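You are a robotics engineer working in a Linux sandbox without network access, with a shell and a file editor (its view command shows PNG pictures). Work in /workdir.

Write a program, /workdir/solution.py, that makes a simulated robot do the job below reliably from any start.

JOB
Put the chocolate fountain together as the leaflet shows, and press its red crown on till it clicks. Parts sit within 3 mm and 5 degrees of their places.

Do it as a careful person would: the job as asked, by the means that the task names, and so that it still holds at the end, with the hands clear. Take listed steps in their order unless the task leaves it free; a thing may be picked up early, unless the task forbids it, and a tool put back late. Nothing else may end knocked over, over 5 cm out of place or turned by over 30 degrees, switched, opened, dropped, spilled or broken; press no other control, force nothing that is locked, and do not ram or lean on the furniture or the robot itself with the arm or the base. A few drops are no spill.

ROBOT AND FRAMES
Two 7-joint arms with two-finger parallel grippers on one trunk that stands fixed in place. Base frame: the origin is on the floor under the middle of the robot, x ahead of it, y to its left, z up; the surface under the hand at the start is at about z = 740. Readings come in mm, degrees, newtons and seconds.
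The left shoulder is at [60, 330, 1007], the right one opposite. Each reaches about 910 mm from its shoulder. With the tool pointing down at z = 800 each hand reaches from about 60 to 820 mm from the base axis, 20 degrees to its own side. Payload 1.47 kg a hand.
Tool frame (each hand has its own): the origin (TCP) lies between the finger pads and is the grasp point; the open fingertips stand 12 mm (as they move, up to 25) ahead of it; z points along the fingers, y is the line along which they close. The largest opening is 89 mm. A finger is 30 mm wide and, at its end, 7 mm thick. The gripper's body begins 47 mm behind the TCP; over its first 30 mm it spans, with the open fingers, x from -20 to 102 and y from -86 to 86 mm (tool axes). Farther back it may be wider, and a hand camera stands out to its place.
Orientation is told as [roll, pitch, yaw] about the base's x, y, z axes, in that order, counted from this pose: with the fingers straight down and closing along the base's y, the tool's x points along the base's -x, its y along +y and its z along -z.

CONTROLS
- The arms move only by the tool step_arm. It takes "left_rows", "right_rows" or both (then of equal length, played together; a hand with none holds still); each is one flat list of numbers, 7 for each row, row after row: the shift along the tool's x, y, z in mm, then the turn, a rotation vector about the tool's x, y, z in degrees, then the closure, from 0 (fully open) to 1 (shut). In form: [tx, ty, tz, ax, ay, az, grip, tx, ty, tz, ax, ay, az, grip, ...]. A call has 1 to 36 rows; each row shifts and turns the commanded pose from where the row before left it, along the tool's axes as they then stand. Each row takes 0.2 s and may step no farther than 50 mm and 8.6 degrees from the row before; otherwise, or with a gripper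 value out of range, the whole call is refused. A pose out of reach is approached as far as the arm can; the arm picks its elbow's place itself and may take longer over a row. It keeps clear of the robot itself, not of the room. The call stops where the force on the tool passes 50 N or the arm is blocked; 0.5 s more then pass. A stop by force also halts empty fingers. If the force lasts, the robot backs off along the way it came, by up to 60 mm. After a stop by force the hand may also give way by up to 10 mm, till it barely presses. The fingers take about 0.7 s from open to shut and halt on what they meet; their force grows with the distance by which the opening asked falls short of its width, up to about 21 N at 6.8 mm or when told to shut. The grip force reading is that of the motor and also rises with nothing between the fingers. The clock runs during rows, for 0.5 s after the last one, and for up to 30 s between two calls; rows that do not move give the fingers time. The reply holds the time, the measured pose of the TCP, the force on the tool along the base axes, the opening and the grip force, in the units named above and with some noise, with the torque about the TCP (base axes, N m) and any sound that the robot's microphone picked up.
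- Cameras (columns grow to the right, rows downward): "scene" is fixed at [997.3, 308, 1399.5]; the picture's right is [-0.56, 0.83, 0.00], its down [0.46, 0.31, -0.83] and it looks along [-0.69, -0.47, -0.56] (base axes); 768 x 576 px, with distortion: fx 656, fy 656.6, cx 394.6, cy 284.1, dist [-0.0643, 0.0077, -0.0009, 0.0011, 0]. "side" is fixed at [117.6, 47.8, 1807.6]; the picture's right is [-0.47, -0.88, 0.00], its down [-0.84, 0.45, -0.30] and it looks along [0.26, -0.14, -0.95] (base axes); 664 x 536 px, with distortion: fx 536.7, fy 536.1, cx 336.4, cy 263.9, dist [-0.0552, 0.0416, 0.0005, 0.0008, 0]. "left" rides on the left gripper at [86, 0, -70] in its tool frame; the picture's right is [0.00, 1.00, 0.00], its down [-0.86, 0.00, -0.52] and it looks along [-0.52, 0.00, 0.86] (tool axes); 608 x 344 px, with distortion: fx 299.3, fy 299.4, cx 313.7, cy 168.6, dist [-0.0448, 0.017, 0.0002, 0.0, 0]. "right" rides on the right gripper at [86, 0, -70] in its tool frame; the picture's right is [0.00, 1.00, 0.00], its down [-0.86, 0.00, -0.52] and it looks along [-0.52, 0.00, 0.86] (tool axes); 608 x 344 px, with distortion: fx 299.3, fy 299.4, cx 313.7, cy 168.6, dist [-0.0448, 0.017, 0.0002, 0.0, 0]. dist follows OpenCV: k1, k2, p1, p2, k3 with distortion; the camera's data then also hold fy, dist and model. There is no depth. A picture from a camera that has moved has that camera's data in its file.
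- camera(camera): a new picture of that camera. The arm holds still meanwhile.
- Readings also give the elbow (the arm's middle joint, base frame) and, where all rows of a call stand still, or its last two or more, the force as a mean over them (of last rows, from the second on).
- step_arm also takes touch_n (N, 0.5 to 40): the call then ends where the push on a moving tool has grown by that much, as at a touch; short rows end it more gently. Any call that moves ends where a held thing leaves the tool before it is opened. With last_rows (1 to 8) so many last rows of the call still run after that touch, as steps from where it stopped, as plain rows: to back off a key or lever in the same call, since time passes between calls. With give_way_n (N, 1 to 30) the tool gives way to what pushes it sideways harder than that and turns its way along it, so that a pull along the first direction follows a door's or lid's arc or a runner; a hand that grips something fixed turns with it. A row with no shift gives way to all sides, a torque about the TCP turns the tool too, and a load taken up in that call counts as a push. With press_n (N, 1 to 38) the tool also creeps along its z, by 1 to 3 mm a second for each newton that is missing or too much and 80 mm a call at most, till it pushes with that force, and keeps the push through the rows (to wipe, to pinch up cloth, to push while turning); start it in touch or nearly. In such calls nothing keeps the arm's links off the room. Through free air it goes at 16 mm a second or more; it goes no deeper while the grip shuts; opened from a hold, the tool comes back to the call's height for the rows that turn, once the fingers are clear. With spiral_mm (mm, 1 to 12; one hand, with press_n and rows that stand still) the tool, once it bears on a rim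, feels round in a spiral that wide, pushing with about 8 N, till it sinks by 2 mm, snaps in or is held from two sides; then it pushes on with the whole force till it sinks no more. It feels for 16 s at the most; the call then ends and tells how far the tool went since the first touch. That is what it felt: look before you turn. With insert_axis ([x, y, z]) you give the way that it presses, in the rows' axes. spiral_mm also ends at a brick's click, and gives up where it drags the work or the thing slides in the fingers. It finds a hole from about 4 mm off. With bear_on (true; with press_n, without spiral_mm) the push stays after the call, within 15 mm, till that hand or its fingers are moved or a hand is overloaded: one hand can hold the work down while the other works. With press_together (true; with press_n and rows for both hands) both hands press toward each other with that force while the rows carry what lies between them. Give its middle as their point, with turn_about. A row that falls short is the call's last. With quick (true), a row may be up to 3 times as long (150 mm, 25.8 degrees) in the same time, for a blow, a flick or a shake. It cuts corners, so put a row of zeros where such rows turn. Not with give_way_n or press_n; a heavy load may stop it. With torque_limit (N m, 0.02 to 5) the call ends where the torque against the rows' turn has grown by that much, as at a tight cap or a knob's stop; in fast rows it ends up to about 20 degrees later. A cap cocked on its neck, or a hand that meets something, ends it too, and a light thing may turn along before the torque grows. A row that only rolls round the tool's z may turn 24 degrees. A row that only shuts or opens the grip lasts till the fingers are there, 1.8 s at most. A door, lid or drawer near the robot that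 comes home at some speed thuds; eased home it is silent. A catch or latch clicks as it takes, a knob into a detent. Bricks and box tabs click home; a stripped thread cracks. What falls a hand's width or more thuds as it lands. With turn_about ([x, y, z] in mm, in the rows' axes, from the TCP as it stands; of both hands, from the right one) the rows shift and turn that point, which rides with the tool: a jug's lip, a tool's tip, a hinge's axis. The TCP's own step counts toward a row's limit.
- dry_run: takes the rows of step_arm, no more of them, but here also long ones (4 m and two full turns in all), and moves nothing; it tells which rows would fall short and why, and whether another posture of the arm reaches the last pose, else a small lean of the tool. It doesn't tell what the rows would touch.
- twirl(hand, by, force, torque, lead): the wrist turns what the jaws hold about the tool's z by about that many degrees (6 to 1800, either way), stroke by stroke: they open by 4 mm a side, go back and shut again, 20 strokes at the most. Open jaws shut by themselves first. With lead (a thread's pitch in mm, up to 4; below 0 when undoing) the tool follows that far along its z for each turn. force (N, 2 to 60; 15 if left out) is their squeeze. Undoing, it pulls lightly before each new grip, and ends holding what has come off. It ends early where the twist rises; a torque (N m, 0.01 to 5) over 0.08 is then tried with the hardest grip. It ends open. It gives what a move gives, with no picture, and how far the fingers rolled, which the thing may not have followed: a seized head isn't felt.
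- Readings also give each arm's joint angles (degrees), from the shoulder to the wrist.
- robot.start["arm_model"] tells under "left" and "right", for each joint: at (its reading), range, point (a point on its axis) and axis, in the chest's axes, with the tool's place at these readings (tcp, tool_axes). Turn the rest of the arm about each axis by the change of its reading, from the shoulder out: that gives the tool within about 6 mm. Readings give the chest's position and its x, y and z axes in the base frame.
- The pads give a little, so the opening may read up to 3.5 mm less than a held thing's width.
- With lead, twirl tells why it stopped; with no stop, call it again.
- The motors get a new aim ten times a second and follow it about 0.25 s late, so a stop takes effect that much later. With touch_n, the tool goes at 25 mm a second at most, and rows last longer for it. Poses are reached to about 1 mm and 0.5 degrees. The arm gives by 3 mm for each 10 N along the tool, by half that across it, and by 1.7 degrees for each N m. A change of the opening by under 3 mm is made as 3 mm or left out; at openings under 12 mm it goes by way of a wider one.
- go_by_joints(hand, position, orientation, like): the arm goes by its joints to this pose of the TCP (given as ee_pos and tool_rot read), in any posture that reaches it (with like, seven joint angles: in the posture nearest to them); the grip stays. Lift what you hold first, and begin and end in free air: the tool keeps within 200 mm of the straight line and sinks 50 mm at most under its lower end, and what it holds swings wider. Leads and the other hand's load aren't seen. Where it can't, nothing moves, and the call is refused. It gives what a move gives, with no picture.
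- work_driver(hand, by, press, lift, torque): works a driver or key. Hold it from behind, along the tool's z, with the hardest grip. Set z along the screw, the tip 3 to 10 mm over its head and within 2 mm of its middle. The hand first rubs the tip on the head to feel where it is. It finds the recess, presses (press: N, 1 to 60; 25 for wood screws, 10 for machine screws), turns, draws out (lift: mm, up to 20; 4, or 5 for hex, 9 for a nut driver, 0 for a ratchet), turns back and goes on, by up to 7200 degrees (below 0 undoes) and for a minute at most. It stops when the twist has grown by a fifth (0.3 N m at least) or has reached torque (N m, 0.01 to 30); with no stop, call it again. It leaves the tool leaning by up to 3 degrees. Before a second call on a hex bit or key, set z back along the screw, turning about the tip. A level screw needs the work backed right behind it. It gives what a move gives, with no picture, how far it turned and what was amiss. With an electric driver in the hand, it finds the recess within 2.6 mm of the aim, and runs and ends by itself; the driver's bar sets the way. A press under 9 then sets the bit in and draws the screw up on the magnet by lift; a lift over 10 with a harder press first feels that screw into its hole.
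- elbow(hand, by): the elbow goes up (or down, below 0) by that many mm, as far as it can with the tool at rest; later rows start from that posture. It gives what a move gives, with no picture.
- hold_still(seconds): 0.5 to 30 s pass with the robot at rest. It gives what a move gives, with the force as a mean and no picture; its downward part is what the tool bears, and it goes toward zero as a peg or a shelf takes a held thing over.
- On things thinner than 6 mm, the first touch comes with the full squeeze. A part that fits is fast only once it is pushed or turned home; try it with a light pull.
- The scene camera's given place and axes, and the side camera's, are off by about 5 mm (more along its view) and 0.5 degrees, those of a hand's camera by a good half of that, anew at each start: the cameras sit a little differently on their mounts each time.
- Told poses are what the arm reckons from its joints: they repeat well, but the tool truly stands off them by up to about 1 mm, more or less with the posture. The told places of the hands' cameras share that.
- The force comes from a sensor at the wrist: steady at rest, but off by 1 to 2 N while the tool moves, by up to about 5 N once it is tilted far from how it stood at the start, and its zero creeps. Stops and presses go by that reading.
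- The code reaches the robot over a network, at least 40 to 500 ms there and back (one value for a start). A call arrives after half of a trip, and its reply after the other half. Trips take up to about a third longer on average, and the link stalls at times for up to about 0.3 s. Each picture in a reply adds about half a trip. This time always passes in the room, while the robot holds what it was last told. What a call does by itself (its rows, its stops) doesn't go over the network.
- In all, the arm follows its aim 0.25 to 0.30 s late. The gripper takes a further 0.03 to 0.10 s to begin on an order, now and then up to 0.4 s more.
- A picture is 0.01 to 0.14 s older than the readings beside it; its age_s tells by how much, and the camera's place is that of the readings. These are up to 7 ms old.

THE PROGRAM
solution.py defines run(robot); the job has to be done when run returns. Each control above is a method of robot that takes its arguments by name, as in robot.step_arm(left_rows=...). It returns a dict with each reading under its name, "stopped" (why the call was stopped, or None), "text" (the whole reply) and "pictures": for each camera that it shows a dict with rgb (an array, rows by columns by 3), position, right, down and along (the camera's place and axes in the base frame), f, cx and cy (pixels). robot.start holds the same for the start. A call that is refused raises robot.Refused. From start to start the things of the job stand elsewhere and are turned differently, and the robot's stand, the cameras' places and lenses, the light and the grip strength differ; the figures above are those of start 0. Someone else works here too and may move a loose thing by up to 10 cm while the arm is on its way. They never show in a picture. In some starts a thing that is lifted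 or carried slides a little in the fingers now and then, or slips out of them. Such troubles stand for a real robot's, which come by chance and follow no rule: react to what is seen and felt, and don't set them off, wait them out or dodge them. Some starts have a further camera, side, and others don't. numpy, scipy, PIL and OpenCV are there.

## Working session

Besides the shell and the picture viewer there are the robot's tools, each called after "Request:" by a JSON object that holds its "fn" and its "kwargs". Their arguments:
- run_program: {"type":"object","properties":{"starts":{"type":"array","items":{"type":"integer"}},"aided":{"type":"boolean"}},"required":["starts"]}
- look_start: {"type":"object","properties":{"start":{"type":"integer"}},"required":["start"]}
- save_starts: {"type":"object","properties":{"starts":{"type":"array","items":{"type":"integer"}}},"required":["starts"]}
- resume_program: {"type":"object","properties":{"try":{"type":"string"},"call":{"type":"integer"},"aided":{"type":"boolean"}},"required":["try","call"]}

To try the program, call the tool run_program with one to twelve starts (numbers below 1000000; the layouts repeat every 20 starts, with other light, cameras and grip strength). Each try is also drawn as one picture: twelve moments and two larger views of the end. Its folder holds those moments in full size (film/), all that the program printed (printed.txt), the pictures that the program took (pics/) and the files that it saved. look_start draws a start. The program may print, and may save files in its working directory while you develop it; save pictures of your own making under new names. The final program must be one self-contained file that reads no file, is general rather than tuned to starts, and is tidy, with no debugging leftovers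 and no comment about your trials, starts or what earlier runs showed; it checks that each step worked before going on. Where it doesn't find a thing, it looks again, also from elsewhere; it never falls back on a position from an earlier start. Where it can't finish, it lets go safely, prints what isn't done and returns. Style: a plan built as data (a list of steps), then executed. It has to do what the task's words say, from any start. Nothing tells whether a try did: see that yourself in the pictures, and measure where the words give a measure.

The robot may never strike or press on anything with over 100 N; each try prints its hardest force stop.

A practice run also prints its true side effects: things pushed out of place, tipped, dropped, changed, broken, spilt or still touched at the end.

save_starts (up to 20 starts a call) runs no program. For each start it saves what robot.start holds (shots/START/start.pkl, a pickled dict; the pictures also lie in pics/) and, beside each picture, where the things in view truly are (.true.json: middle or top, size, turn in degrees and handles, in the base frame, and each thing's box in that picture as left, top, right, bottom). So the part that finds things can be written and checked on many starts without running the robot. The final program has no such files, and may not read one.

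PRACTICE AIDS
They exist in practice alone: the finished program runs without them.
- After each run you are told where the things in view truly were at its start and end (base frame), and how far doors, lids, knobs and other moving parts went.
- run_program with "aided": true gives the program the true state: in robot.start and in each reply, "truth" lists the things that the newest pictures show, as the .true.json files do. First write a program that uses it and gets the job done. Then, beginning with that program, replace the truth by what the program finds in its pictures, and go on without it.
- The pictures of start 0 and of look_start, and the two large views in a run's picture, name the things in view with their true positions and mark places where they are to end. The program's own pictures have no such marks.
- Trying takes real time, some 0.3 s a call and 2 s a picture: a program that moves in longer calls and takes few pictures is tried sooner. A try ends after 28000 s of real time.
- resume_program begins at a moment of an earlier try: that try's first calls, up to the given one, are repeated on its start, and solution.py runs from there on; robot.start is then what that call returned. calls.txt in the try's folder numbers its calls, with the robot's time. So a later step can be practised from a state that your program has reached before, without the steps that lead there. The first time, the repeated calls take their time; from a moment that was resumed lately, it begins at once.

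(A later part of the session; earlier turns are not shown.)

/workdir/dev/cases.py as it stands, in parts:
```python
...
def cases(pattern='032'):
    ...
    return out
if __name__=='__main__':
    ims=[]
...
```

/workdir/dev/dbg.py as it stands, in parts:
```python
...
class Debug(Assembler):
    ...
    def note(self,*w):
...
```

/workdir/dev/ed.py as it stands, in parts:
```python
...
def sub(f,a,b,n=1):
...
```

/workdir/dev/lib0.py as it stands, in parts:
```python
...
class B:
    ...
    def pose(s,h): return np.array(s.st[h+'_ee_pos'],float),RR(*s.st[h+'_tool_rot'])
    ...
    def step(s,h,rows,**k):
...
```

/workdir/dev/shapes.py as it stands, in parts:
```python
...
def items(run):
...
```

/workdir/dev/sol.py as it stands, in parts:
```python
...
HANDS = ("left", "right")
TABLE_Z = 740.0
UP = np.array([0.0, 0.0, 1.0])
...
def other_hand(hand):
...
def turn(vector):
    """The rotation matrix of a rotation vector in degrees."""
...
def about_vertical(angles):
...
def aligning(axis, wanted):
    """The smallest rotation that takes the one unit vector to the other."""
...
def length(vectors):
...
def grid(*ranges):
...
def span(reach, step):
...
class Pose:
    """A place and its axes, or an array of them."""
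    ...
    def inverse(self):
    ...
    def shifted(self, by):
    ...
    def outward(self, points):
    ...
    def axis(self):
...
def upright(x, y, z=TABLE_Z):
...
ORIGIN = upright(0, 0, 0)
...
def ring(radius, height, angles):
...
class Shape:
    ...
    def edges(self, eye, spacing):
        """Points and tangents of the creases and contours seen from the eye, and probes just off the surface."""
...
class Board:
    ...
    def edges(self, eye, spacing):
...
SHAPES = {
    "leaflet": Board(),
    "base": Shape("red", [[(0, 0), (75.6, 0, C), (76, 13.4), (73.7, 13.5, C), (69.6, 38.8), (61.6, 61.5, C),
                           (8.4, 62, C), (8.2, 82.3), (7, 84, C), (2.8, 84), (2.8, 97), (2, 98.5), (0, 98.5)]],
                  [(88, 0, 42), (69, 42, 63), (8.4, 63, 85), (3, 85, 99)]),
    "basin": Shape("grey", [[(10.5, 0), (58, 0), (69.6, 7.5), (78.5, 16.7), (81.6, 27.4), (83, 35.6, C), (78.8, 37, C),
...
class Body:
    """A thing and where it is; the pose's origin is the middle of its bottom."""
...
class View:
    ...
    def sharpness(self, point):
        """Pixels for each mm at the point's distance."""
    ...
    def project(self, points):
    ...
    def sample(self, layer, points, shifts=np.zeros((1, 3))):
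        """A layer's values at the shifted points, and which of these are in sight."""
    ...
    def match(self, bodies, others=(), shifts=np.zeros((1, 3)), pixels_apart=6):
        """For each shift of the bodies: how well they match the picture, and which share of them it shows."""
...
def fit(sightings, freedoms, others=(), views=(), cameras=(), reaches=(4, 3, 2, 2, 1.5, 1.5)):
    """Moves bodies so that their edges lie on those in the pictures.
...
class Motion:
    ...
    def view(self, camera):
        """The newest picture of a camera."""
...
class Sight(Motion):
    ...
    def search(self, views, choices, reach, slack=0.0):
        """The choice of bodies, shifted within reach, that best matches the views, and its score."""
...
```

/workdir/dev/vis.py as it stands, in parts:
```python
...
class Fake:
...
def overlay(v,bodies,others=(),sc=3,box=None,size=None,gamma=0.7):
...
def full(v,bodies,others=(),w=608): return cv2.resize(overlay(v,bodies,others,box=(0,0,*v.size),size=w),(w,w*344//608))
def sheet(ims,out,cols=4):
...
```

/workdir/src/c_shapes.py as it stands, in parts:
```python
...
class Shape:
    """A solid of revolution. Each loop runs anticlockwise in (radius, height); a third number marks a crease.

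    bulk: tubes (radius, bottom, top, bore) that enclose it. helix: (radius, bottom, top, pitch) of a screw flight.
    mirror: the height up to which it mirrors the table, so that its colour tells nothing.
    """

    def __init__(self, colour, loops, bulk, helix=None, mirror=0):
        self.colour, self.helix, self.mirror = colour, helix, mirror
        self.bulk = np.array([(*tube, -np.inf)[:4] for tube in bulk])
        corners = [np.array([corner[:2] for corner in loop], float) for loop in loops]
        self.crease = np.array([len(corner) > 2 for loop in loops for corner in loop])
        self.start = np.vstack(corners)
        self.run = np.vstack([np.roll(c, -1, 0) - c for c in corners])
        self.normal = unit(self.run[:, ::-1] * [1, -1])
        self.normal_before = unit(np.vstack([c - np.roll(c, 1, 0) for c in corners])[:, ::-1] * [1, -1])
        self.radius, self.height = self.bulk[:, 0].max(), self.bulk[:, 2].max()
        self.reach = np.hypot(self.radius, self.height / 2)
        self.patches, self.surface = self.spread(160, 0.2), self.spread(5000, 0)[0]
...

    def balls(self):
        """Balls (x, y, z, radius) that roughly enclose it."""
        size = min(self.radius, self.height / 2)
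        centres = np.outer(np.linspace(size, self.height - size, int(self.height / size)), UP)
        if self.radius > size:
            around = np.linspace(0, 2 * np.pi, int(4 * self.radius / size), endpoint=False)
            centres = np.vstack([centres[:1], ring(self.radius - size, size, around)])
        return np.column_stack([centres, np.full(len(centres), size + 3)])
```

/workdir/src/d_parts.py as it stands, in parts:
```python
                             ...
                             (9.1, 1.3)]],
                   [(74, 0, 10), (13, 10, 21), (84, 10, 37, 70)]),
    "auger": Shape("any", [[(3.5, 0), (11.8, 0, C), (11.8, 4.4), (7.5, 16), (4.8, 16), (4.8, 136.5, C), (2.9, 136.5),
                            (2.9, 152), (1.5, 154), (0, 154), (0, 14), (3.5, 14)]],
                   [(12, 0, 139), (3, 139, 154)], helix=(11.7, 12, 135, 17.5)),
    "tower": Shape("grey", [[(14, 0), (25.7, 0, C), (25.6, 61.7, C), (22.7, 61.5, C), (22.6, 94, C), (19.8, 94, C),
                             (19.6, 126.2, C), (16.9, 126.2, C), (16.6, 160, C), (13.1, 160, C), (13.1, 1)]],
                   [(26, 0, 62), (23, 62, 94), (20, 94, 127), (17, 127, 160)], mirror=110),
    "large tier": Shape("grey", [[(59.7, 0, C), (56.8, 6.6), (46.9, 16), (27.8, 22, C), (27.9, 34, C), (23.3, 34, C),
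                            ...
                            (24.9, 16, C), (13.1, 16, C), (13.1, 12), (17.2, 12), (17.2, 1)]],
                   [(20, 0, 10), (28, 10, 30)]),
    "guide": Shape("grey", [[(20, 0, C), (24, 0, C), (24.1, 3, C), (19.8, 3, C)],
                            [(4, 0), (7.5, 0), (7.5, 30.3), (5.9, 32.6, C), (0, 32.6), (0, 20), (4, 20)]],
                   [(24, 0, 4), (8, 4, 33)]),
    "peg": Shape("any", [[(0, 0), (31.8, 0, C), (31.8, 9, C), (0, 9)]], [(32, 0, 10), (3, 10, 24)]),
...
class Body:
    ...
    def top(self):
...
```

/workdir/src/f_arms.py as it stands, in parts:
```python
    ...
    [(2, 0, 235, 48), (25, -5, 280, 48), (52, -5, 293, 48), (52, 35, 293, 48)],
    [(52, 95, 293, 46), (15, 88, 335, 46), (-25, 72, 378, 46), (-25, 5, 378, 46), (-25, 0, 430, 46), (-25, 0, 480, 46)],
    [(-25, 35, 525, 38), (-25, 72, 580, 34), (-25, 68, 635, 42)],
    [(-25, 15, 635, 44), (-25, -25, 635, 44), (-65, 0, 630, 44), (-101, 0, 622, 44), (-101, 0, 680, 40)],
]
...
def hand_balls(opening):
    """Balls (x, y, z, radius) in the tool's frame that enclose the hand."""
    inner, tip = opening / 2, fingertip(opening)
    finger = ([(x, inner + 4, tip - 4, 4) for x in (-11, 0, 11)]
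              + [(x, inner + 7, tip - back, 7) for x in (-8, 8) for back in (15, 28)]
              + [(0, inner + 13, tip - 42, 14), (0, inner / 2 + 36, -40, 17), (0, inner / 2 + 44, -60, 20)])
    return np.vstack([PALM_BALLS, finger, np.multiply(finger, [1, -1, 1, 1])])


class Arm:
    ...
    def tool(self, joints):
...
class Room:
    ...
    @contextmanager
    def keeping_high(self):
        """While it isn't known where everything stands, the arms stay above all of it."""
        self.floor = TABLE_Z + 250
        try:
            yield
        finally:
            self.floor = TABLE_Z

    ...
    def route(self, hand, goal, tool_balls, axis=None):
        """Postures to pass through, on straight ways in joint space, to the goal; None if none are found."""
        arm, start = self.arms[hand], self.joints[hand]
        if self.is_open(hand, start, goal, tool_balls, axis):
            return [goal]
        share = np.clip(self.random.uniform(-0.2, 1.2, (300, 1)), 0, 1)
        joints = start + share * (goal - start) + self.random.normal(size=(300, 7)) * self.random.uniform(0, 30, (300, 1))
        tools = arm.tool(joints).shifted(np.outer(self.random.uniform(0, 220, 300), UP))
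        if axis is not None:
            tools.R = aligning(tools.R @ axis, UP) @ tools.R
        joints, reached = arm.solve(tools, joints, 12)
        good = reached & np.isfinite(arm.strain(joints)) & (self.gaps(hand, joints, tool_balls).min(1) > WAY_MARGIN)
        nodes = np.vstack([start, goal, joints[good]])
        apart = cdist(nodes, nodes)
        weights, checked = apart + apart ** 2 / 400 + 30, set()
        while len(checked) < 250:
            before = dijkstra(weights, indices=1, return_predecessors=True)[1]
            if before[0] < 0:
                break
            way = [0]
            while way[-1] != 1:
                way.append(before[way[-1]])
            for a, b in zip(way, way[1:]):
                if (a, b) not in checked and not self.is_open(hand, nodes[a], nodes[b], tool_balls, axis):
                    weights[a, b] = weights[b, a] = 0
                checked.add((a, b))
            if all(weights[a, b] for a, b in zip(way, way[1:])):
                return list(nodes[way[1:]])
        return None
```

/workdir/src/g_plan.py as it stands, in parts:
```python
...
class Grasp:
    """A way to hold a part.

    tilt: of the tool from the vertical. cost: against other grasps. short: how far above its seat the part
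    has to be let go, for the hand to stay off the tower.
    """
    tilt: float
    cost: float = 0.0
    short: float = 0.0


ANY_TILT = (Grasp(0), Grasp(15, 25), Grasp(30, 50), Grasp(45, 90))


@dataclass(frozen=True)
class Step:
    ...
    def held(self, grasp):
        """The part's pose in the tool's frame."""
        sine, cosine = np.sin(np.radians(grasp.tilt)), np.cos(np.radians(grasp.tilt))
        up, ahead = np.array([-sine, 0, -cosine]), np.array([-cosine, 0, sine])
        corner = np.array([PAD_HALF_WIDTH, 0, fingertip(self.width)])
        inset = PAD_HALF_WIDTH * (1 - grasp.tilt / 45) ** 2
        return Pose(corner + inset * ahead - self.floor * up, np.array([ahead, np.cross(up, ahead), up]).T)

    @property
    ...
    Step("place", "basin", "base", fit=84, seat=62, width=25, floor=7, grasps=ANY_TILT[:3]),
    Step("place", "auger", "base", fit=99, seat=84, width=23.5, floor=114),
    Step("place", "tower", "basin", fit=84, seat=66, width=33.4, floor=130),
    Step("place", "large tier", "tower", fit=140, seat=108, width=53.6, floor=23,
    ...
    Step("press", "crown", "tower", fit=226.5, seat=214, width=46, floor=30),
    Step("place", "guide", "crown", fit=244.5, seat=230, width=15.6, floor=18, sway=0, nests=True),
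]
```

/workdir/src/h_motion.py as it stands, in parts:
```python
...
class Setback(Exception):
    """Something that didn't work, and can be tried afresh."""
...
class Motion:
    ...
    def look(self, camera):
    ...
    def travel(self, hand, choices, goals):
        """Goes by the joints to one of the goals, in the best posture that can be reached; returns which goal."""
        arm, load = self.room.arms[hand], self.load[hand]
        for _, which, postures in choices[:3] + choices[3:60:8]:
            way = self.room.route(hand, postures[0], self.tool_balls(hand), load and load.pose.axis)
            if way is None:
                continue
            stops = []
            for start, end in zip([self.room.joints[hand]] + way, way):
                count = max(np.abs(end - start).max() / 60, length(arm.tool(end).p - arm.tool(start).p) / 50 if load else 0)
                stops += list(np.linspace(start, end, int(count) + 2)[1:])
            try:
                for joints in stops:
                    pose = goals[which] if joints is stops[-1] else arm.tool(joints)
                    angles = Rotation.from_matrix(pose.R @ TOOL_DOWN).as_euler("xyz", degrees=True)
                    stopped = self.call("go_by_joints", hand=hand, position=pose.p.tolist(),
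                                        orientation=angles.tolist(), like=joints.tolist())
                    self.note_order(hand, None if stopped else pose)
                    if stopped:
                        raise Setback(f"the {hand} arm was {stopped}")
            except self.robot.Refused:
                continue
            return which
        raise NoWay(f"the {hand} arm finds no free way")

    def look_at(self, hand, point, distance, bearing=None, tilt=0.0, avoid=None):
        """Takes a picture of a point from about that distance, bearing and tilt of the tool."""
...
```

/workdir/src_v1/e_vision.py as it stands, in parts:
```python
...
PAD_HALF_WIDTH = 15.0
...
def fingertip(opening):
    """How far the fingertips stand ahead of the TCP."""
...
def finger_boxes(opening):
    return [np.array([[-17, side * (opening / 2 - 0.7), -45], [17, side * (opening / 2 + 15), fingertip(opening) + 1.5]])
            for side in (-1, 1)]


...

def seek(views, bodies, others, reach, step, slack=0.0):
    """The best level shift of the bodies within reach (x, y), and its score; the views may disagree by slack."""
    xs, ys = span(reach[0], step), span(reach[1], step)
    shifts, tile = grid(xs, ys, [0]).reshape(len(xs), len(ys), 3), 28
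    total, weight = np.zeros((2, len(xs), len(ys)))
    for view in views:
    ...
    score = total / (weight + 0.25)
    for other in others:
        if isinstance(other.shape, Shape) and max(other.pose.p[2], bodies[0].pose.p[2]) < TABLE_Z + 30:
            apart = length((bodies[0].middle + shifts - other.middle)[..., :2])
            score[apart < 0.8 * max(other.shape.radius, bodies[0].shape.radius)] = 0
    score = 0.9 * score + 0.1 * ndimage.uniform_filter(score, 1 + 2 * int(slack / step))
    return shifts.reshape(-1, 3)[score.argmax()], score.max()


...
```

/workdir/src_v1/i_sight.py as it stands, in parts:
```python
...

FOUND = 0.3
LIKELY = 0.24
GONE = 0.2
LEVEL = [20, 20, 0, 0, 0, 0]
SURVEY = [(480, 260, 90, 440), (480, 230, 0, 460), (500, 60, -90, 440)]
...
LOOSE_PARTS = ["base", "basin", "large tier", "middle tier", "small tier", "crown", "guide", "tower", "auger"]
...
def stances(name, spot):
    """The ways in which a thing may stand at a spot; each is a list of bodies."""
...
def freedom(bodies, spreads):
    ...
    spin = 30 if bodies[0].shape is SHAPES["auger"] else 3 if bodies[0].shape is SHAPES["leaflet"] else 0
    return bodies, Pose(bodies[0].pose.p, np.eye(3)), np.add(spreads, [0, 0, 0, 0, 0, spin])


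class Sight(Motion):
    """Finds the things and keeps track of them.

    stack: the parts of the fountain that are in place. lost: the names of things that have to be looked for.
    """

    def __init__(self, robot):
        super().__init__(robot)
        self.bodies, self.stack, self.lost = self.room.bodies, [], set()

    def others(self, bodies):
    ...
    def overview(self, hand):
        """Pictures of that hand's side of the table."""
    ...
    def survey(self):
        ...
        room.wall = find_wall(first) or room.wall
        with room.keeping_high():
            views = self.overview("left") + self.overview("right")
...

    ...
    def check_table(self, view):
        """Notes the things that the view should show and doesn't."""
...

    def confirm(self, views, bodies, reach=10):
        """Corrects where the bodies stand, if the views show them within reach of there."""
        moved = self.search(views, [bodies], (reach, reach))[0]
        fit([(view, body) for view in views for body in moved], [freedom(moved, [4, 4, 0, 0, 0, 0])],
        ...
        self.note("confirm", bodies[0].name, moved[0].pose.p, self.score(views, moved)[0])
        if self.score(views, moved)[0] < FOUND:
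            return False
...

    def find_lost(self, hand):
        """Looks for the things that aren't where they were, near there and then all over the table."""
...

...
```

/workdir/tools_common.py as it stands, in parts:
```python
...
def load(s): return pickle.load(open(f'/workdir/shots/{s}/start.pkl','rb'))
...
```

View /workdir/dev/o.png

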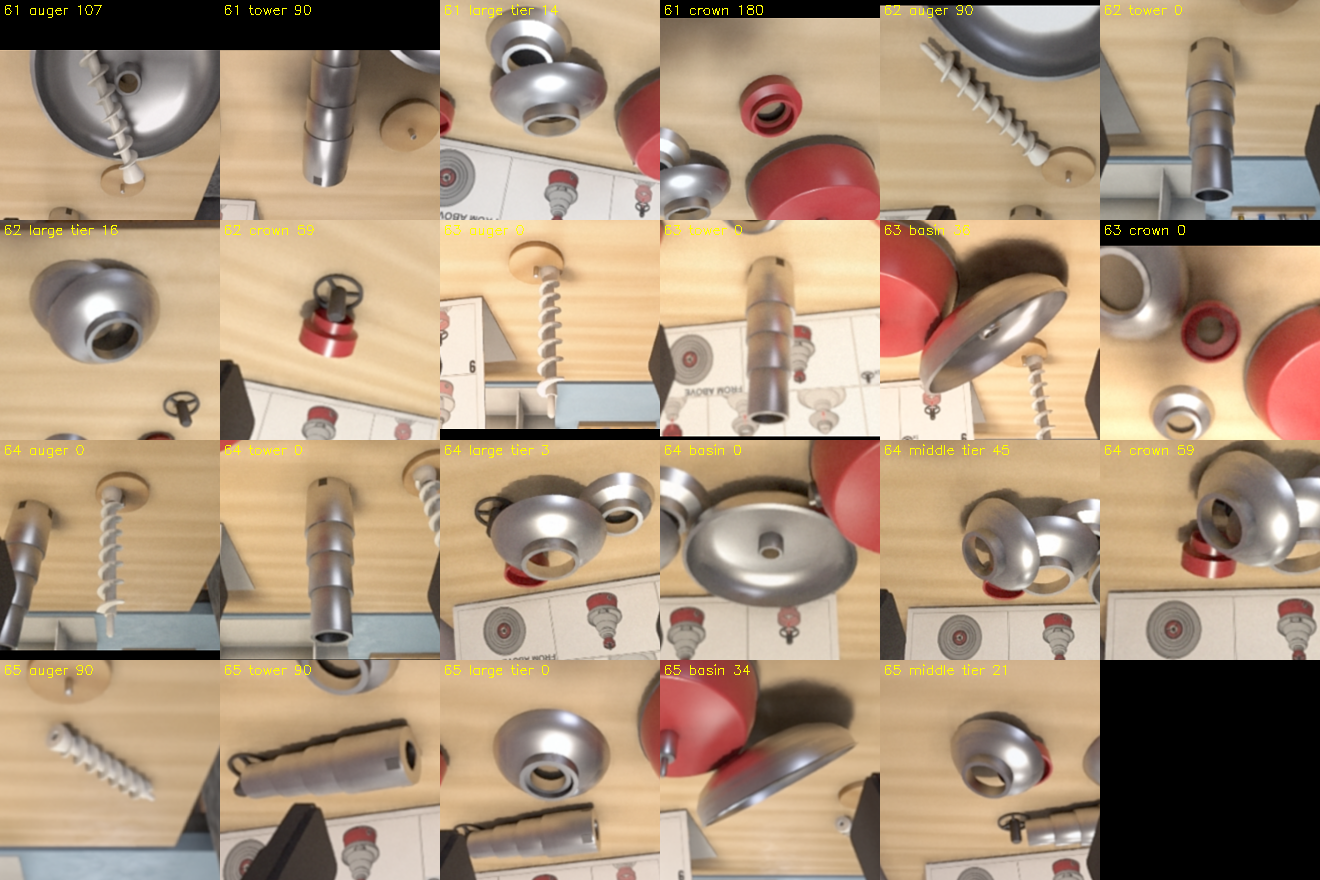

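```bash
cd /workdir/dev; cat > loc.py <<'EOF'
from cases import *
import copy,sys
P=dict(sigma=3.5,soft=0.15,step=9,ostep=11,K=12,nv=3,lifts=(0,),apart=9)
for a in sys.argv[2:]:
    k,v=a.split('='); P[k]=eval(v)
LEANS={'auger':(65,115),'tower':(70,110),'crown':(0,180),'guide':(0,180)}
def blurred(view,known):
    mask=np.ones(view.edge.shape,np.uint8); out=copy.copy(view)
    for body in known:
        for px in view.project(view.edges(body,known,3)[0]): cv2.circle(mask,np.clip(px,-99,999).astype(int).tolist(),3,0,-1)
    e=ndimage.gaussian_filter(view.edge*mask,P['sigma']); out.edge=e/(np.abs(e)+P['soft']); return out
def attitudes(name):
    count=int(4*np.pi*(SHAPES[name].reach/P['ostep'])**2); z=np.linspace(1,-1,count)
    axes=ring(np.sqrt(1-z*z),z,2.4*np.arange(count)); lo,hi=LEANS.get(name,(0,55)); lean=np.degrees(np.arccos(z))
    return aligning(UP,axes[(lean>=lo)&(lean<=hi)|(lean==0)]+[1e-6,0,0])
def score(views,body,others,shifts=np.zeros((1,3)),apart=6):
    s,sh=np.swapaxes([v.match([body],others,shifts,apart) for v in views],0,1)
    return (s*sh).sum(0)/(sh.sum(0)+0.4)
def locate(views,name,spot,reach,known,truth):
    shape=SHAPES[name]; soft=[blurred(v,known) for v in views]
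    shifts=grid(span(reach,P['step']),span(reach,P['step']),P['lifts']); found=[]
    for R in attitudes(name):
        p=np.array([*(spot[:2]-R[:2,2]*shape.height/2),TABLE_Z-(shape.surface@R[2]).min()])
        s=score(soft,Body(name,Pose(p,R)),[],shifts,P['apart'])
        for _ in range(3):
            k=s.argmax(); found.append((s[k],Body(name,Pose(p+shifts[k],R)))); s[length(shifts-shifts[k])<40]=0
    found.sort(key=lambda f:-f[0]); picks=[]
    for s,b in found:
        if all(max(length(b.top-o.top),length(b.pose.p-o.pose.p))>15 or b.pose.axis@o.pose.axis<0.93 for _,o in picks): picks.append((s,b))
        if len(picks)==P['K']: break
    return picks
def refine(views,b,known):
    def free(b,sp): return [b],Pose(b.middle,b.pose.R),sp
    best=[]
    for spin in np.arange(0,360,90 if b.shape.helix else 360):
        c=Body(b.name,Pose(b.pose.p,b.pose.R@about_vertical(spin*1.0)))
        sh=grid(*[span(9,3)]*3); c.pose=c.pose.shifted(sh[score(views,c,known,sh).argmax()])
        fit([(v,c) for v in views],[free(c,[8,8,8,8,8,20 if b.shape.helix else 0])],known,reaches=(7,5,4,3,2,2))
        best.append((score(views,c,known)[0],c))
    return max(best,key=lambda f:f[0])
if __name__=='__main__':
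    ims=[]; ok=0
    for i,c in enumerate(cases()):
        if not re.search(sys.argv[1],f"{c['run']} {c['name']} {c['truth'][c['name']]['tilt']}$"): continue
        t=c['truth'][c['name']]; views=[c['R'].view(n) for n in c['ns'][:P['nv']]]; known=[b for n,b in c['bodies'].items() if n!=c['name']]
        t0=time.time(); picks=locate(views,c['name'],c['spot'],150,known,t); t1=time.time()
        near=[k for k,(s,b) in enumerate(picks) if length(b.middle-t['centre'])<16 and abs(b.pose.lean-t['tilt'])<16]
        ref=[refine(views,b,known) for s,b in picks]; order=np.argsort([-r[0] for r in ref]); s,b=ref[order[0]]
        good=lambda b:length(b.middle-t['centre'])<4 and abs(b.pose.lean-t['tilt'])<5
        wrong=max([r[0] for r in ref if not good(r[1])]+[0]); ok+=good(b)
        print(f"{c['run']} {c['name']:12s} {t['tilt']:3d} coarse rank {near[:1]} best#{order[0]} {s:.2f} err {length(b.middle-t['centre']):.1f} lean {b.pose.lean:.0f} {'OK' if good(b) else '--'} wrong {wrong:.2f} t {t1-t0:.0f}+{time.time()-t1:.0f}",flush=True)
        ims.append(overlay(views[0],[b],known,size=220))
    print(ok); sheet(ims,'/workdir/dev/o.png',6)
EOF
python loc.py .
```

```text
61 auger        107 coarse rank [] best#4 0.28 err 1.9 lean 75 -- wrong 0.28 t 13+5
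61 tower         90 coarse rank [4] best#4 0.50 err 0.9 lean 90 OK wrong 0.17 t 10+1
61 large tier    14 coarse rank [0] best#0 0.62 err 0.5 lean 14 OK wrong 0.28 t 4+1
61 crown        180 coarse rank [0] best#0 0.65 err 0.5 lean 180 OK wrong 0.48 t 4+1
62 auger         90 coarse rank [] best#0 0.12 err 163.1 lean 65 -- wrong 0.12 t 13+5
62 tower          0 coarse rank [0] best#0 0.54 err 0.6 lean 0 OK wrong 0.15 t 9+1
62 large tier    16 coarse rank [0] best#0 0.67 err 0.2 lean 16 OK wrong 0.39 t 4+1
62 crown         59 coarse rank [0] best#0 0.55 err 0.3 lean 60 OK wrong 0.32 t 4+1
63 auger          0 coarse rank [0] best#0 0.49 err 0.8 lean 0 OK wrong 0.13 t 12+5
63 tower          0 coarse rank [0] best#0 0.51 err 0.7 lean 0 OK wrong 0.16 t 10+1
63 basin         36 coarse rank [0] best#0 0.64 err 0.4 lean 36 OK wrong 0.31 t 12+2
63 crown          0 coarse rank [0] best#0 0.64 err 0.4 lean 0 OK wrong 0.42 t 4+1
64 auger          0 coarse rank [0] best#0 0.39 err 2.5 lean 0 OK wrong 0.16 t 13+5
64 tower          0 coarse rank [0] best#0 0.55 err 0.6 lean 0 OK wrong 0.15 t 9+1
64 large tier     3 coarse rank [1] best#2 0.34 err 5.1 lean 14 -- wrong 0.34 t 5+1
64 basin          0 coarse rank [0] best#0 0.67 err 1.0 lean 0 OK wrong 0.37 t 10+1
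64 middle tier   45 coarse rank [0] best#0 0.61 err 1.2 lean 45 OK wrong 0.25 t 3+1
64 crown         59 coarse rank [0] best#3 0.29 err 15.3 lean 126 -- wrong 0.29 t 4+1
65 auger         90 coarse rank [4] best#4 0.32 err 0.4 lean 90 OK wrong 0.16 t 12+4
65 tower         90 coarse rank [0] best#0 0.46 err 1.7 lean 90 OK wrong 0.22 t 9+1
65 large tier     0 coarse rank [0] best#0 0.68 err 0.7 lean 0 OK wrong 0.33 t 4+1
65 basin         34 coarse rank [0] best#0 0.60 err 0.8 lean 35 OK wrong 0.29 t 12+2
65 middle tier   21 coarse rank [0] best#0 0.64 err 0.6 lean 21 OK wrong 0.34 t 3+1
19
```

```bash
cd /workdir/dev; cat > t4.py <<'EOF'
from loc import *
ims=[]
for c in cases():
    t=c['truth'][c['name']]
    if c['name']!='auger' or t['tilt']<5: continue
    for n in c['ns'][:2]:
        v=c['R'].view(n); u=v.project(np.array(t['centre'])); h=100*v.sharpness(np.array(t['centre'])); box=(u[0]-h,u[1]-h,u[0]+h,u[1]+h)
        known=[b for k,b in c['bodies'].items() if k!='auger']
        def show(rgb):
            w=copy.copy(v); w.rgb=rgb; return overlay(w,[],box=box,size=200,gamma=1)
        def hsv(e): return cv2.cvtColor(np.dstack([(np.angle(e)%(2*np.pi))*90/np.pi,np.full(e.shape,255),np.clip(abs(e)*255,0,255)]).astype(np.uint8),cv2.COLOR_HSV2RGB).astype(np.float32)
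        ims.append([show(v.rgb),show(hsv(v.edge)),show(hsv(blurred(v,known).edge)),show(np.dstack([v.colour['grey']*255]*3))])
sheet([r[k] for k in range(4) for r in ims],'o.png',6)
EOF
python t4.py && echo OK
```

```text
OK
```

View /workdir/dev/o.png

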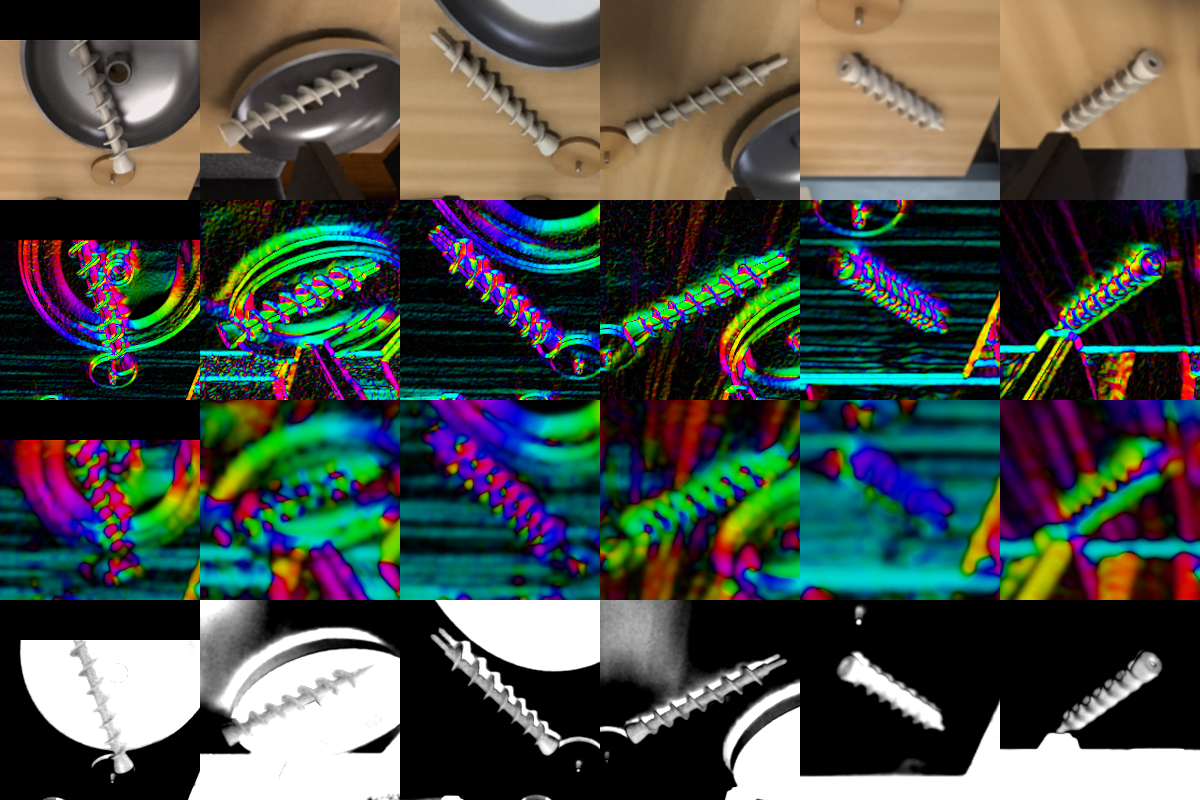

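```bash
cd /workdir/dev; python - <<'EOF'
s=open('loc.py').read()
s=s.replace("out.edge=e/(np.abs(e)+P['soft']); return out","out.edge=e/(np.abs(e)+P['soft']); out.tangle=ndimage.gaussian_filter(np.abs(view.edge)*mask,P['sigma'])-np.abs(e); return out")
s=s.replace("        s=score(soft,Body(name,Pose(p,R)),[],shifts,P['apart'])\n","""        if shape.helix:
            pts=Pose(p,R).outward(np.outer(np.linspace(5,150,20),UP)); val,seen=np.swapaxes([v.sample(v.tangle,pts,shifts) for v in soft],0,1)
            s=(np.minimum(val,P['cap'])*seen).sum((0,2))/(seen.sum((0,2))+8)
        else: s=score(soft,Body(name,Pose(p,R)),[],shifts,P['apart'])
""")
s=s.replace("apart=9)","apart=9,cap=0.3)")
a=s.index("def refine"); b=s.index("if __name__")
s=s[:a]+'''def refine(views,b,known):
    half=upright(0,0,b.shape.height/2)
    def snap(poses,sh,reaches):
        S=np.array([score(views,Body(b.name,p),known,sh) for p in poses]); i,k=np.unravel_index(S.argmax(),S.shape)
        c=Body(b.name,poses[i].shifted(sh[k]))
        fit([(v,c) for v in views],[([c],Pose(c.middle,c.pose.R),[8,8,8,8,8,20 if b.shape.helix else 0])],known,reaches=reaches)
        return c
    def turned(c,vs): return [c.pose@half@Pose(np.zeros(3),turn(v))@half.inverse() for v in vs]
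    spins=np.arange(0,360,60 if b.shape.helix else 360)
    c=snap([b.pose@Pose(np.zeros(3),about_vertical(a*1.0)) for a in spins],grid(*[span(9,3)]*3),(7,5,4,3))
    c=snap([q@Pose(np.zeros(3),about_vertical(a*1.0)) for q in turned(c,[[0,0,0],[180,0,0]]) for a in spins],np.outer(span(30,1.5),c.pose.axis),(4,3,2,2))
    return score(views,c,known)[0],c
'''+s[b:]
open('loc.py','w').write(s)
EOF
python loc.py auger; python loc.py 'auger' ostep=8 step=7 cap=0.4
```

```text
61 auger        107 coarse rank [1] best#6 0.38 err 0.4 lean 106 OK wrong 0.29 t 2+5
62 auger         90 coarse rank [0] best#1 0.34 err 1.4 lean 89 OK wrong 0.34 t 2+5
63 auger          0 coarse rank [0] best#0 0.50 err 0.8 lean 0 OK wrong 0.09 t 2+4
64 auger          0 coarse rank [0] best#0 0.43 err 0.6 lean 0 OK wrong 0.12 t 2+5
65 auger         90 coarse rank [0] best#0 0.34 err 0.3 lean 90 OK wrong 0.25 t 2+4
5
61 auger        107 coarse rank [0] best#8 0.40 err 0.8 lean 107 OK wrong 0.33 t 6+5
62 auger         90 coarse rank [0] best#0 0.37 err 1.3 lean 90 OK wrong 0.34 t 5+4
63 auger          0 coarse rank [0] best#0 0.50 err 0.8 lean 0 OK wrong 0.12 t 6+4
64 auger          0 coarse rank [0] best#0 0.44 err 0.5 lean 0 OK wrong 0.12 t 5+4
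65 auger         90 coarse rank [0] best#0 0.34 err 0.7 lean 90 OK wrong 0.24 t 5+4
5
```

```bash
cd /workdir; rm -rf src_v2; cp -r src src_v2; cd dev; python - <<'EOF'
from ed import sub
# shapes
sub('c_shapes.py','''    mirror: the height up to which it mirrors the table, so that its colour tells nothing.
    """

    def __init__(self, colour, loops, bulk, helix=None, mirror=0):
        self.colour, self.helix, self.mirror = colour, helix, mirror
''','''    mirror: the height up to which it mirrors the table, so that its colour tells nothing.
    leans: between which leans it may come to rest after a fall.
    """

    def __init__(self, colour, loops, bulk, helix=None, mirror=0, leans=(0, 55)):
        self.colour, self.helix, self.mirror, self.leans = colour, helix, mirror, leans
''')
sub('c_shapes.py','''    def balls(self):''','''    def attitudes(self, step):
        """Turns that cover upright and all its leans, so closely that its outline moves by about the step."""
        rise = np.linspace(1, -1, int(4 * np.pi * (self.reach / step) ** 2), endpoint=False)
        axes, lean = ring(np.sqrt(1 - rise ** 2), rise, 2.4 * np.arange(len(rise))), np.degrees(np.arccos(rise))
        return aligning(UP, axes[(lean == 0) | (lean > self.leans[0]) & (lean < self.leans[1])])

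    def balls(self):''')
sub('d_parts.py','[(74, 0, 10), (13, 10, 21), (84, 10, 37, 70)]','[(66, 0, 4), (13, 4, 21), (77, 4, 14, 57), (84, 14, 37, 72)]')
sub('d_parts.py','helix=(11.7, 12, 135, 17.5))','helix=(11.7, 12, 135, 17.5), leans=(55, 125))')
sub('d_parts.py','mirror=110)','mirror=110, leans=(65, 115))')
sub('d_parts.py','[(20, 0, 10), (28, 10, 30)])','[(20, 0, 10), (28, 10, 30)], leans=(0, 180))')
sub('d_parts.py','[(24, 0, 4), (8, 4, 33)])','[(24, 0, 4), (8, 4, 33)], leans=(0, 180))')
# vision
sub('e_vision.py','''def seek(views, bodies, others, reach, step, slack=0.0):''','''class RoughView(View):
    """A view for a rough search: its edges are blurred, and those of the known bodies are left out."""

    def __init__(self, view, known):
        vars(self).update(vars(view))
        unexplained = np.ones(view.edge.shape, np.uint8)
        for body in known:
            for pixel in view.project(view.edges(body, known, 3)[0]):
                cv2.circle(unexplained, pixel.astype(int).tolist(), 3, 0, -1)
        edge, strength = (ndimage.gaussian_filter(layer * unexplained, 3.5) for layer in (view.edge, np.abs(view.edge)))
        self.edge, self.tangle = edge / (np.abs(edge) + 0.15), np.minimum(strength - np.abs(edge), 0.35)

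    def match(self, bodies, others=(), shifts=np.zeros((1, 3)), pixels_apart=9):
        """A screw is known by its tangle of edges, whose directions cancel when they are blurred."""
        if not bodies[0].shape.helix:
            return super().match(bodies, others, shifts, pixels_apart)
        tangle, seen = self.sample(self.tangle, np.linspace(bodies[0].pose.p, bodies[0].top, 20), shifts)
        return np.sum(tangle * seen, 1) / (seen.sum(1) + 2), seen.mean(1)


def seek(views, bodies, others, reach, step, slack=0.0):''')
sub('e_vision.py','''    for other in others:
        if isinstance(other.shape, Shape) and max(other.pose.p[2], bodies[0].pose.p[2]) < TABLE_Z + 30:
            apart = length((bodies[0].middle + shifts - other.middle)[..., :2])
            score[apart < 0.8 * max(other.shape.radius, bodies[0].shape.radius)] = 0
''','''    for other in others:
        if isinstance(other.shape, Shape) and min(reach) > other.shape.radius:
            apart = length((bodies[0].middle + shifts - other.middle)[..., :2])
            score[apart < 0.8 * max(other.shape.radius, bodies[0].shape.radius)] = 0
''')
sub('e_vision.py','''    return [np.array([[-17, side * (opening / 2 - 0.7), -45], [17, side * (opening / 2 + 15), fingertip(opening) + 1.5]])
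            for side in (-1, 1)]''','''    inner, tip = opening / 2, fingertip(opening)
    return [np.array([[-17, side * (inner - 0.7), -45], [17, side * (inner + 15), tip + 1.5]]) for side in (-1, 1)]''')
sub('f_arms.py','''    def keeping_high(self):
        """While it isn't known where everything stands, the arms stay above all of it."""
        self.floor = TABLE_Z + 250
''','''    def keeping_above(self, height):
        """While it isn't known where everything stands, the arms stay above all of it."""
        self.floor = TABLE_Z + height
''')
sub('f_arms.py','''        joints = start + share * (goal - start) + self.random.normal(size=(300, 7)) * self.random.uniform(0, 30, (300, 1))
''','''        scatter = self.random.normal(size=(300, 7)) * self.random.uniform(0, 30, (300, 1))
        joints = start + share * (goal - start) + scatter
''')
sub('f_arms.py','''    [(52, 95, 293, 46), (15, 88, 335, 46), (-25, 72, 378, 46), (-25, 5, 378, 46), (-25, 0, 430, 46), (-25, 0, 480, 46)],
''','''    [(52, 95, 293, 46), (15, 88, 335, 46), (-25, 72, 378, 46), (-25, 5, 378, 46), (-25, 0, 430, 46),
     (-25, 0, 480, 46)],
''')
sub('h_motion.py','''                count = max(np.abs(end - start).max() / 60, length(arm.tool(end).p - arm.tool(start).p) / 50 if load else 0)
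''','''                carried = length(arm.tool(end).p - arm.tool(start).p) if load else 0
                count = max(np.abs(end - start).max() / 60, carried / 50)
''')
# plan
sub('g_plan.py','''    tilt: of the tool from the vertical. cost: against other grasps. short: how far above its seat the part
    has to be let go, for the hand to stay off the tower.''','''    tilt: of the tool from the part's axis; below zero, the camera is uppermost. cost: against other grasps.
    short: how far above its seat the part has to be let go, for the hand to stay off the tower.''')
sub('g_plan.py','''Grasp(45, 90))

''','''Grasp(45, 90))
EVEN_LYING = (*ANY_TILT, Grasp(-75, 300), Grasp(-60, 320), Grasp(-90, 320), Grasp(75, 400))

''')
sub('g_plan.py','''        corner = np.array([PAD_HALF_WIDTH, 0, fingertip(self.width)])
        inset = PAD_HALF_WIDTH * (1 - grasp.tilt / 45) ** 2
        return Pose(corner + inset * ahead - self.floor * up, np.array([ahead, np.cross(up, ahead), up]).T)
''','''        side, steep = -1 if grasp.tilt < 0 else 1, abs(grasp.tilt) > 45
        corner = np.array([side * PAD_HALF_WIDTH, 0, fingertip(self.width)])
        inset = 2 * PAD_HALF_WIDTH * cosine - 8 if steep else PAD_HALF_WIDTH * (1 - abs(grasp.tilt) / 45) ** 2
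        return Pose(corner + side * inset * ahead - self.floor * up, np.array([ahead, np.cross(up, ahead), up]).T)
''')
sub('g_plan.py','floor=114)','floor=114, grasps=EVEN_LYING)')
sub('g_plan.py','floor=130)','floor=130, grasps=EVEN_LYING)')
sub('g_plan.py','floor=18, sway=0, nests=True)','floor=18, grasps=EVEN_LYING, sway=0, nests=True)')
# sight
s=open('../src/i_sight.py').read()
a=s.index("    def find_lost(self, hand):")
s=s[:a]+'''    def find_lost(self, hand, needed=()):
        """Looks for the things that aren't where they were. One that isn't found can wait till it is needed."""
        self.put_off -= {"base", *needed}
        while self.lost - self.put_off:
            name = max(self.lost - self.put_off, key=lambda name: (name == "base", name in needed, name))
            tallest = max(body.top[2] - body.pose.p[2] for body in map(self.bodies.get, self.lost))
            with self.room.keeping_above(TALLEST if name == "base" else max(tallest + 20, 110)):
                found, views = self.find(hand, name)
            if found:
                for body in found:
                    self.bodies.setdefault(body.name, body).pose = body.pose
                self.lost.remove(name)
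                self.check_table(views[0])
            elif name in ("base", *needed):
                raise Setback(f"the {name} can't be found")
            else:
                self.put_off.add(name)

    def looks(self, hand, point, distance):
        """Pictures of a point from three sides, by this hand where it is free and gets there."""
        for bearing in (0, 90, -90):
            for free in [free for free in (hand, other_hand(hand)) if not self.load[free]]:
                with suppress(NoWay):
                    yield self.look_at(free, point, distance, bearing)
                    break

    def find(self, hand, name):
        """Looks near where the thing was, and then all over the table; returns its bodies, and the views."""
        spot, views = np.array([*self.bodies[name].middle[:2], TABLE_Z]), []
        for view in self.looks(hand, spot, 380):
            views.append(view)
            if found := self.find_standing(views, name, spot, 160, SURE):
                return found, views
        for heights in ([0], np.arange(12, 110, 12)) if views else ():
            if found := self.find_fallen(hand, views, name, spot, 150, heights):
                return found, views
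        views += [view for free in HANDS if not self.load[free] for view in self.overview(free)]
        spot = np.array([560, self.room.middle, TABLE_Z])
        return views and (self.find_standing(views, name, spot, 450, FOUND)
                          or self.find_fallen(hand, views, name, spot, 450, [0])), views

    def find_standing(self, views, name, spot, reach, least):
        choices = [self.stack] if name == "base" else stances(name, spot)
        bodies, score = self.search(views, choices, (reach, reach))
        self.note("again", name, bodies[0].pose.p, score)
        return score > FOUND and self.confirm(views, bodies, least) and bodies

    def find_fallen(self, hand, views, name, spot, reach, heights):
        """Looks for a part in any attitude, its lowest point at one of the heights, and then has a closer look."""
        if name == "base":
            return None
        body = self.locate(views, name, spot, reach, heights)
        self.note("fallen", name, body.middle, body.pose.lean, self.score(views, [body])[0])
        if self.score(views, [body])[0] < LIKELY:
            return None
        views = views + list(self.looks(hand, body.middle, 270))
        body = self.refine(views, body)
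        self.note("fallen", name, body.middle, body.pose.lean, self.score(views, [body])[0])
        if body.pose.lean < 3 and body.pose.p[2] < TABLE_Z + 3:
            body.pose = Pose(upright(*body.middle[:2]).p, aligning(body.pose.axis, UP) @ body.pose.R)
        return self.score(views, [body])[0] > (FOUND if body.shape.helix else SURE) and [body]

    def locate(self, views, name, spot, reach, heights):
        shape, guesses, distinct = SHAPES[name], [], []
        rough = [RoughView(view, self.others([])) for view in views]
        for R, height in product(shape.attitudes(10), heights):
            bottom = spot - R[:, 2] * [1, 1, 0] * shape.height / 2 + (height - np.min(shape.surface @ R[2])) * UP
            shift, score = seek(rough, [Body(name, Pose(bottom, R))], [], (reach, reach), 9)
            guesses.append((score, Body(name, Pose(bottom + shift, R))))
        for _, body in sorted(guesses, key=lambda guess: -guess[0]):
            if all(length(body.top - other.top) + length(body.pose.p - other.pose.p) > 24 for other in distinct):
                distinct.append(body)
            if len(distinct) == 12:
                break
        return max((self.refine(views, body) for body in distinct), key=lambda body: self.score(views, [body])[0])

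    def refine(self, views, body):
        """Fits a rough pose to the views; it is also tried end for end, and a screw at several turns."""
        middle, spins = upright(0, 0, body.shape.height / 2), np.arange(0.0, 360.0, 60 if body.shape.helix else 360)
        for flips, slides, reaches in (([0], grid(*[span(9, 3)] * 3), (7, 5, 4, 3)),
                                       ([0, 180], grid([0], [0], span(30, 1.5)), (4, 3, 2, 2))):
            turns = [Pose(ORIGIN.p, turn([flip, 0, 0]) @ about_vertical(spin)) for flip, spin in product(flips, spins)]
            choices = [Body(body.name, body.pose @ middle @ turned @ middle.inverse()) for turned in turns]
            shifts = slides @ body.pose.R.T
            scores = np.array([self.score(views, [choice], shifts) for choice in choices])
            best, shift = np.unravel_index(scores.argmax(), scores.shape)
            body = Body(body.name, choices[best].pose.shifted(shifts[shift]))
            spreads = [8, 8, 8, 8, 8, 20 if body.shape.helix else 0]
            fit(list(product(views, [body])), [([body], body.pose @ middle, spreads)], self.others([body]),
                reaches=reaches)
        return body
'''
open('../src/i_sight.py','w').write(s)
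sub('i_sight.py','FOUND = 0.3\n','SURE = 0.42\nFOUND = 0.3\n')
sub('i_sight.py','LEVEL = [','TALLEST = 250.0\nLEVEL = [')
sub('i_sight.py','room.keeping_high()','room.keeping_above(TALLEST)')
sub('i_sight.py','Pose(bodies[0].pose.p, np.eye(3)), np.add','Pose(bodies[0].middle, np.eye(3)), np.add')
sub('i_sight.py','''lost: the names of things that have to be looked for.
''','''lost: the names of things that have to be looked for.
    put_off: those of them that have been looked for in vain.
''')
sub('i_sight.py','self.bodies, self.stack, self.lost = self.room.bodies, [], set()','self.bodies, self.stack, self.lost, self.put_off = self.room.bodies, [], set(), set()')
sub('i_sight.py','''bodies, reach=10):
        """Corrects where the bodies stand, if the views show them within reach of there."""
        moved = self.search(views, [bodies], (reach, reach))[0]''','''bodies, least=FOUND):
        """Corrects where the bodies stand, if the views show them near there with at least that score."""
        moved = self.search(views, [bodies], (10, 10))[0]''')
sub('i_sight.py','if self.score(views, moved)[0] < FOUND:','if self.score(views, moved)[0] < least:')
EOF
bash mk2.sh dev/dbg.py dev/s2.py
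cat > loc2.py <<'EOF'
from cases import *
import sys
ims=[]; ok=0; heights=eval(sys.argv[2]) if sys.argv[2:] else [0]; absent=len(sys.argv)>3
for c in cases():
    t=c['truth'][c['name']]
    if not re.search(sys.argv[1],f"{c['run']} {c['name']} {t['tilt']}$"): continue
    R=c['R']; a=Sight(Fake(R.raw[0][1])); a.bodies.update(c['bodies']); a.bodies.pop(c['name'],None); name=c['name']
    views=[R.view(n) for n in c['ns'][:3]]; t0=time.time()
    if absent:
        a.bodies[name]=a.locate(views,name,c['spot'],150,[0])
        far=[n for n in LOOSE_PARTS[1:] if n in a.bodies and length(a.bodies[n].middle-c['spot'])>330]; name=far[hash(c['run']+name)%len(far)]; a.bodies.pop(name); t0=time.time()
    b=a.locate(views,name,c['spot'],150,heights); s=a.score(views,[b])[0]
    good=length(b.middle-t['centre'])<4 and abs(b.pose.lean-t['tilt'])<5; ok+=good
    print(f"{c['run']} {name:12s} {t['tilt']:3d} {s:.2f} err {length(b.middle-t['centre']):.1f} lean {b.pose.lean:.0f} {'OK' if good else '--'} t {time.time()-t0:.0f}",flush=True)
    ims.append(overlay(views[0],[b],a.others([]),size=220))
print(ok); sheet(ims,'/workdir/dev/o.png',6)
EOF
(OMP_NUM_THREADS=1 python loc2.py . > /tmp/a.txt &  OMP_NUM_THREADS=1 python loc2.py '6[1-4]' '[0]' absent > /tmp/b.txt; wait); paste /tmp/a.txt /tmp/b.txt
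```

```text
61 auger        107 0.44 err 0.5 lean 107 OK t 9	61 small tier   107 0.26 err 35.9 lean 55 -- t 5
61 tower         90 0.54 err 0.9 lean 90 OK t 25	61 large tier    90 0.23 err 46.4 lean 50 -- t 9
61 large tier    14 0.68 err 0.5 lean 14 OK t 9	61 basin         14 0.19 err 173.0 lean 33 -- t 20
61 crown        180 0.71 err 0.6 lean 180 OK t 9	61 basin        180 0.24 err 246.4 lean 54 -- t 22
62 auger         90 0.41 err 1.2 lean 90 OK t 8	62 large tier    90 0.21 err 85.6 lean 53 -- t 9
62 tower          0 0.60 err 0.6 lean 0 OK t 24	62 small tier     0 0.33 err 201.3 lean 152 -- t 5
62 large tier    16 0.73 err 0.2 lean 16 OK t 10	62 basin         16 0.19 err 188.0 lean 44 -- t 23
62 crown         59 0.59 err 0.5 lean 60 OK t 10	
63 auger          0 0.55 err 0.8 lean 0 OK t 8	
63 tower          0 0.56 err 0.7 lean 0 OK t 25	
63 basin         36 0.71 err 0.4 lean 36 OK t 23	
63 crown          0 0.71 err 0.4 lean 0 OK t 9	
64 auger          0 0.47 err 0.6 lean 0 OK t 8	
64 tower          0 0.60 err 0.6 lean 0 OK t 25	
64 large tier     3 0.45 err 0.7 lean 8 -- t 10	
64 basin          0 0.74 err 0.9 lean 0 OK t 22	
64 middle tier   45 0.66 err 1.2 lean 45 OK t 7	
64 crown         59 0.44 err 1.0 lean 60 OK t 9	
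65 auger         90 0.42 err 1.6 lean 90 OK t 8	
65 tower         90 0.52 err 1.5 lean 90 OK t 22	
65 large tier     0 0.75 err 0.7 lean 0 OK t 10	
65 basin         34 0.66 err 1.0 lean 35 OK t 23	
65 middle tier   21 0.70 err 0.6 lean 21 OK t 7	
22	Traceback (most recent call last):
  File "/workdir/dev/loc2.py", line 11, in <module>
    far=[n for n in LOOSE_PARTS[1:] if n in a.bodies and length(a.bodies[n].middle-c['spot'])>330]; name=far[hash(c['run']+name)%len(far)]; a.bodies.pop(name); t0=time.time()
                                                                                                             ~~~~~~~~~~~~~~~~~~~^~~~~~~~~
ZeroDivisionError: integer modulo by zero
```

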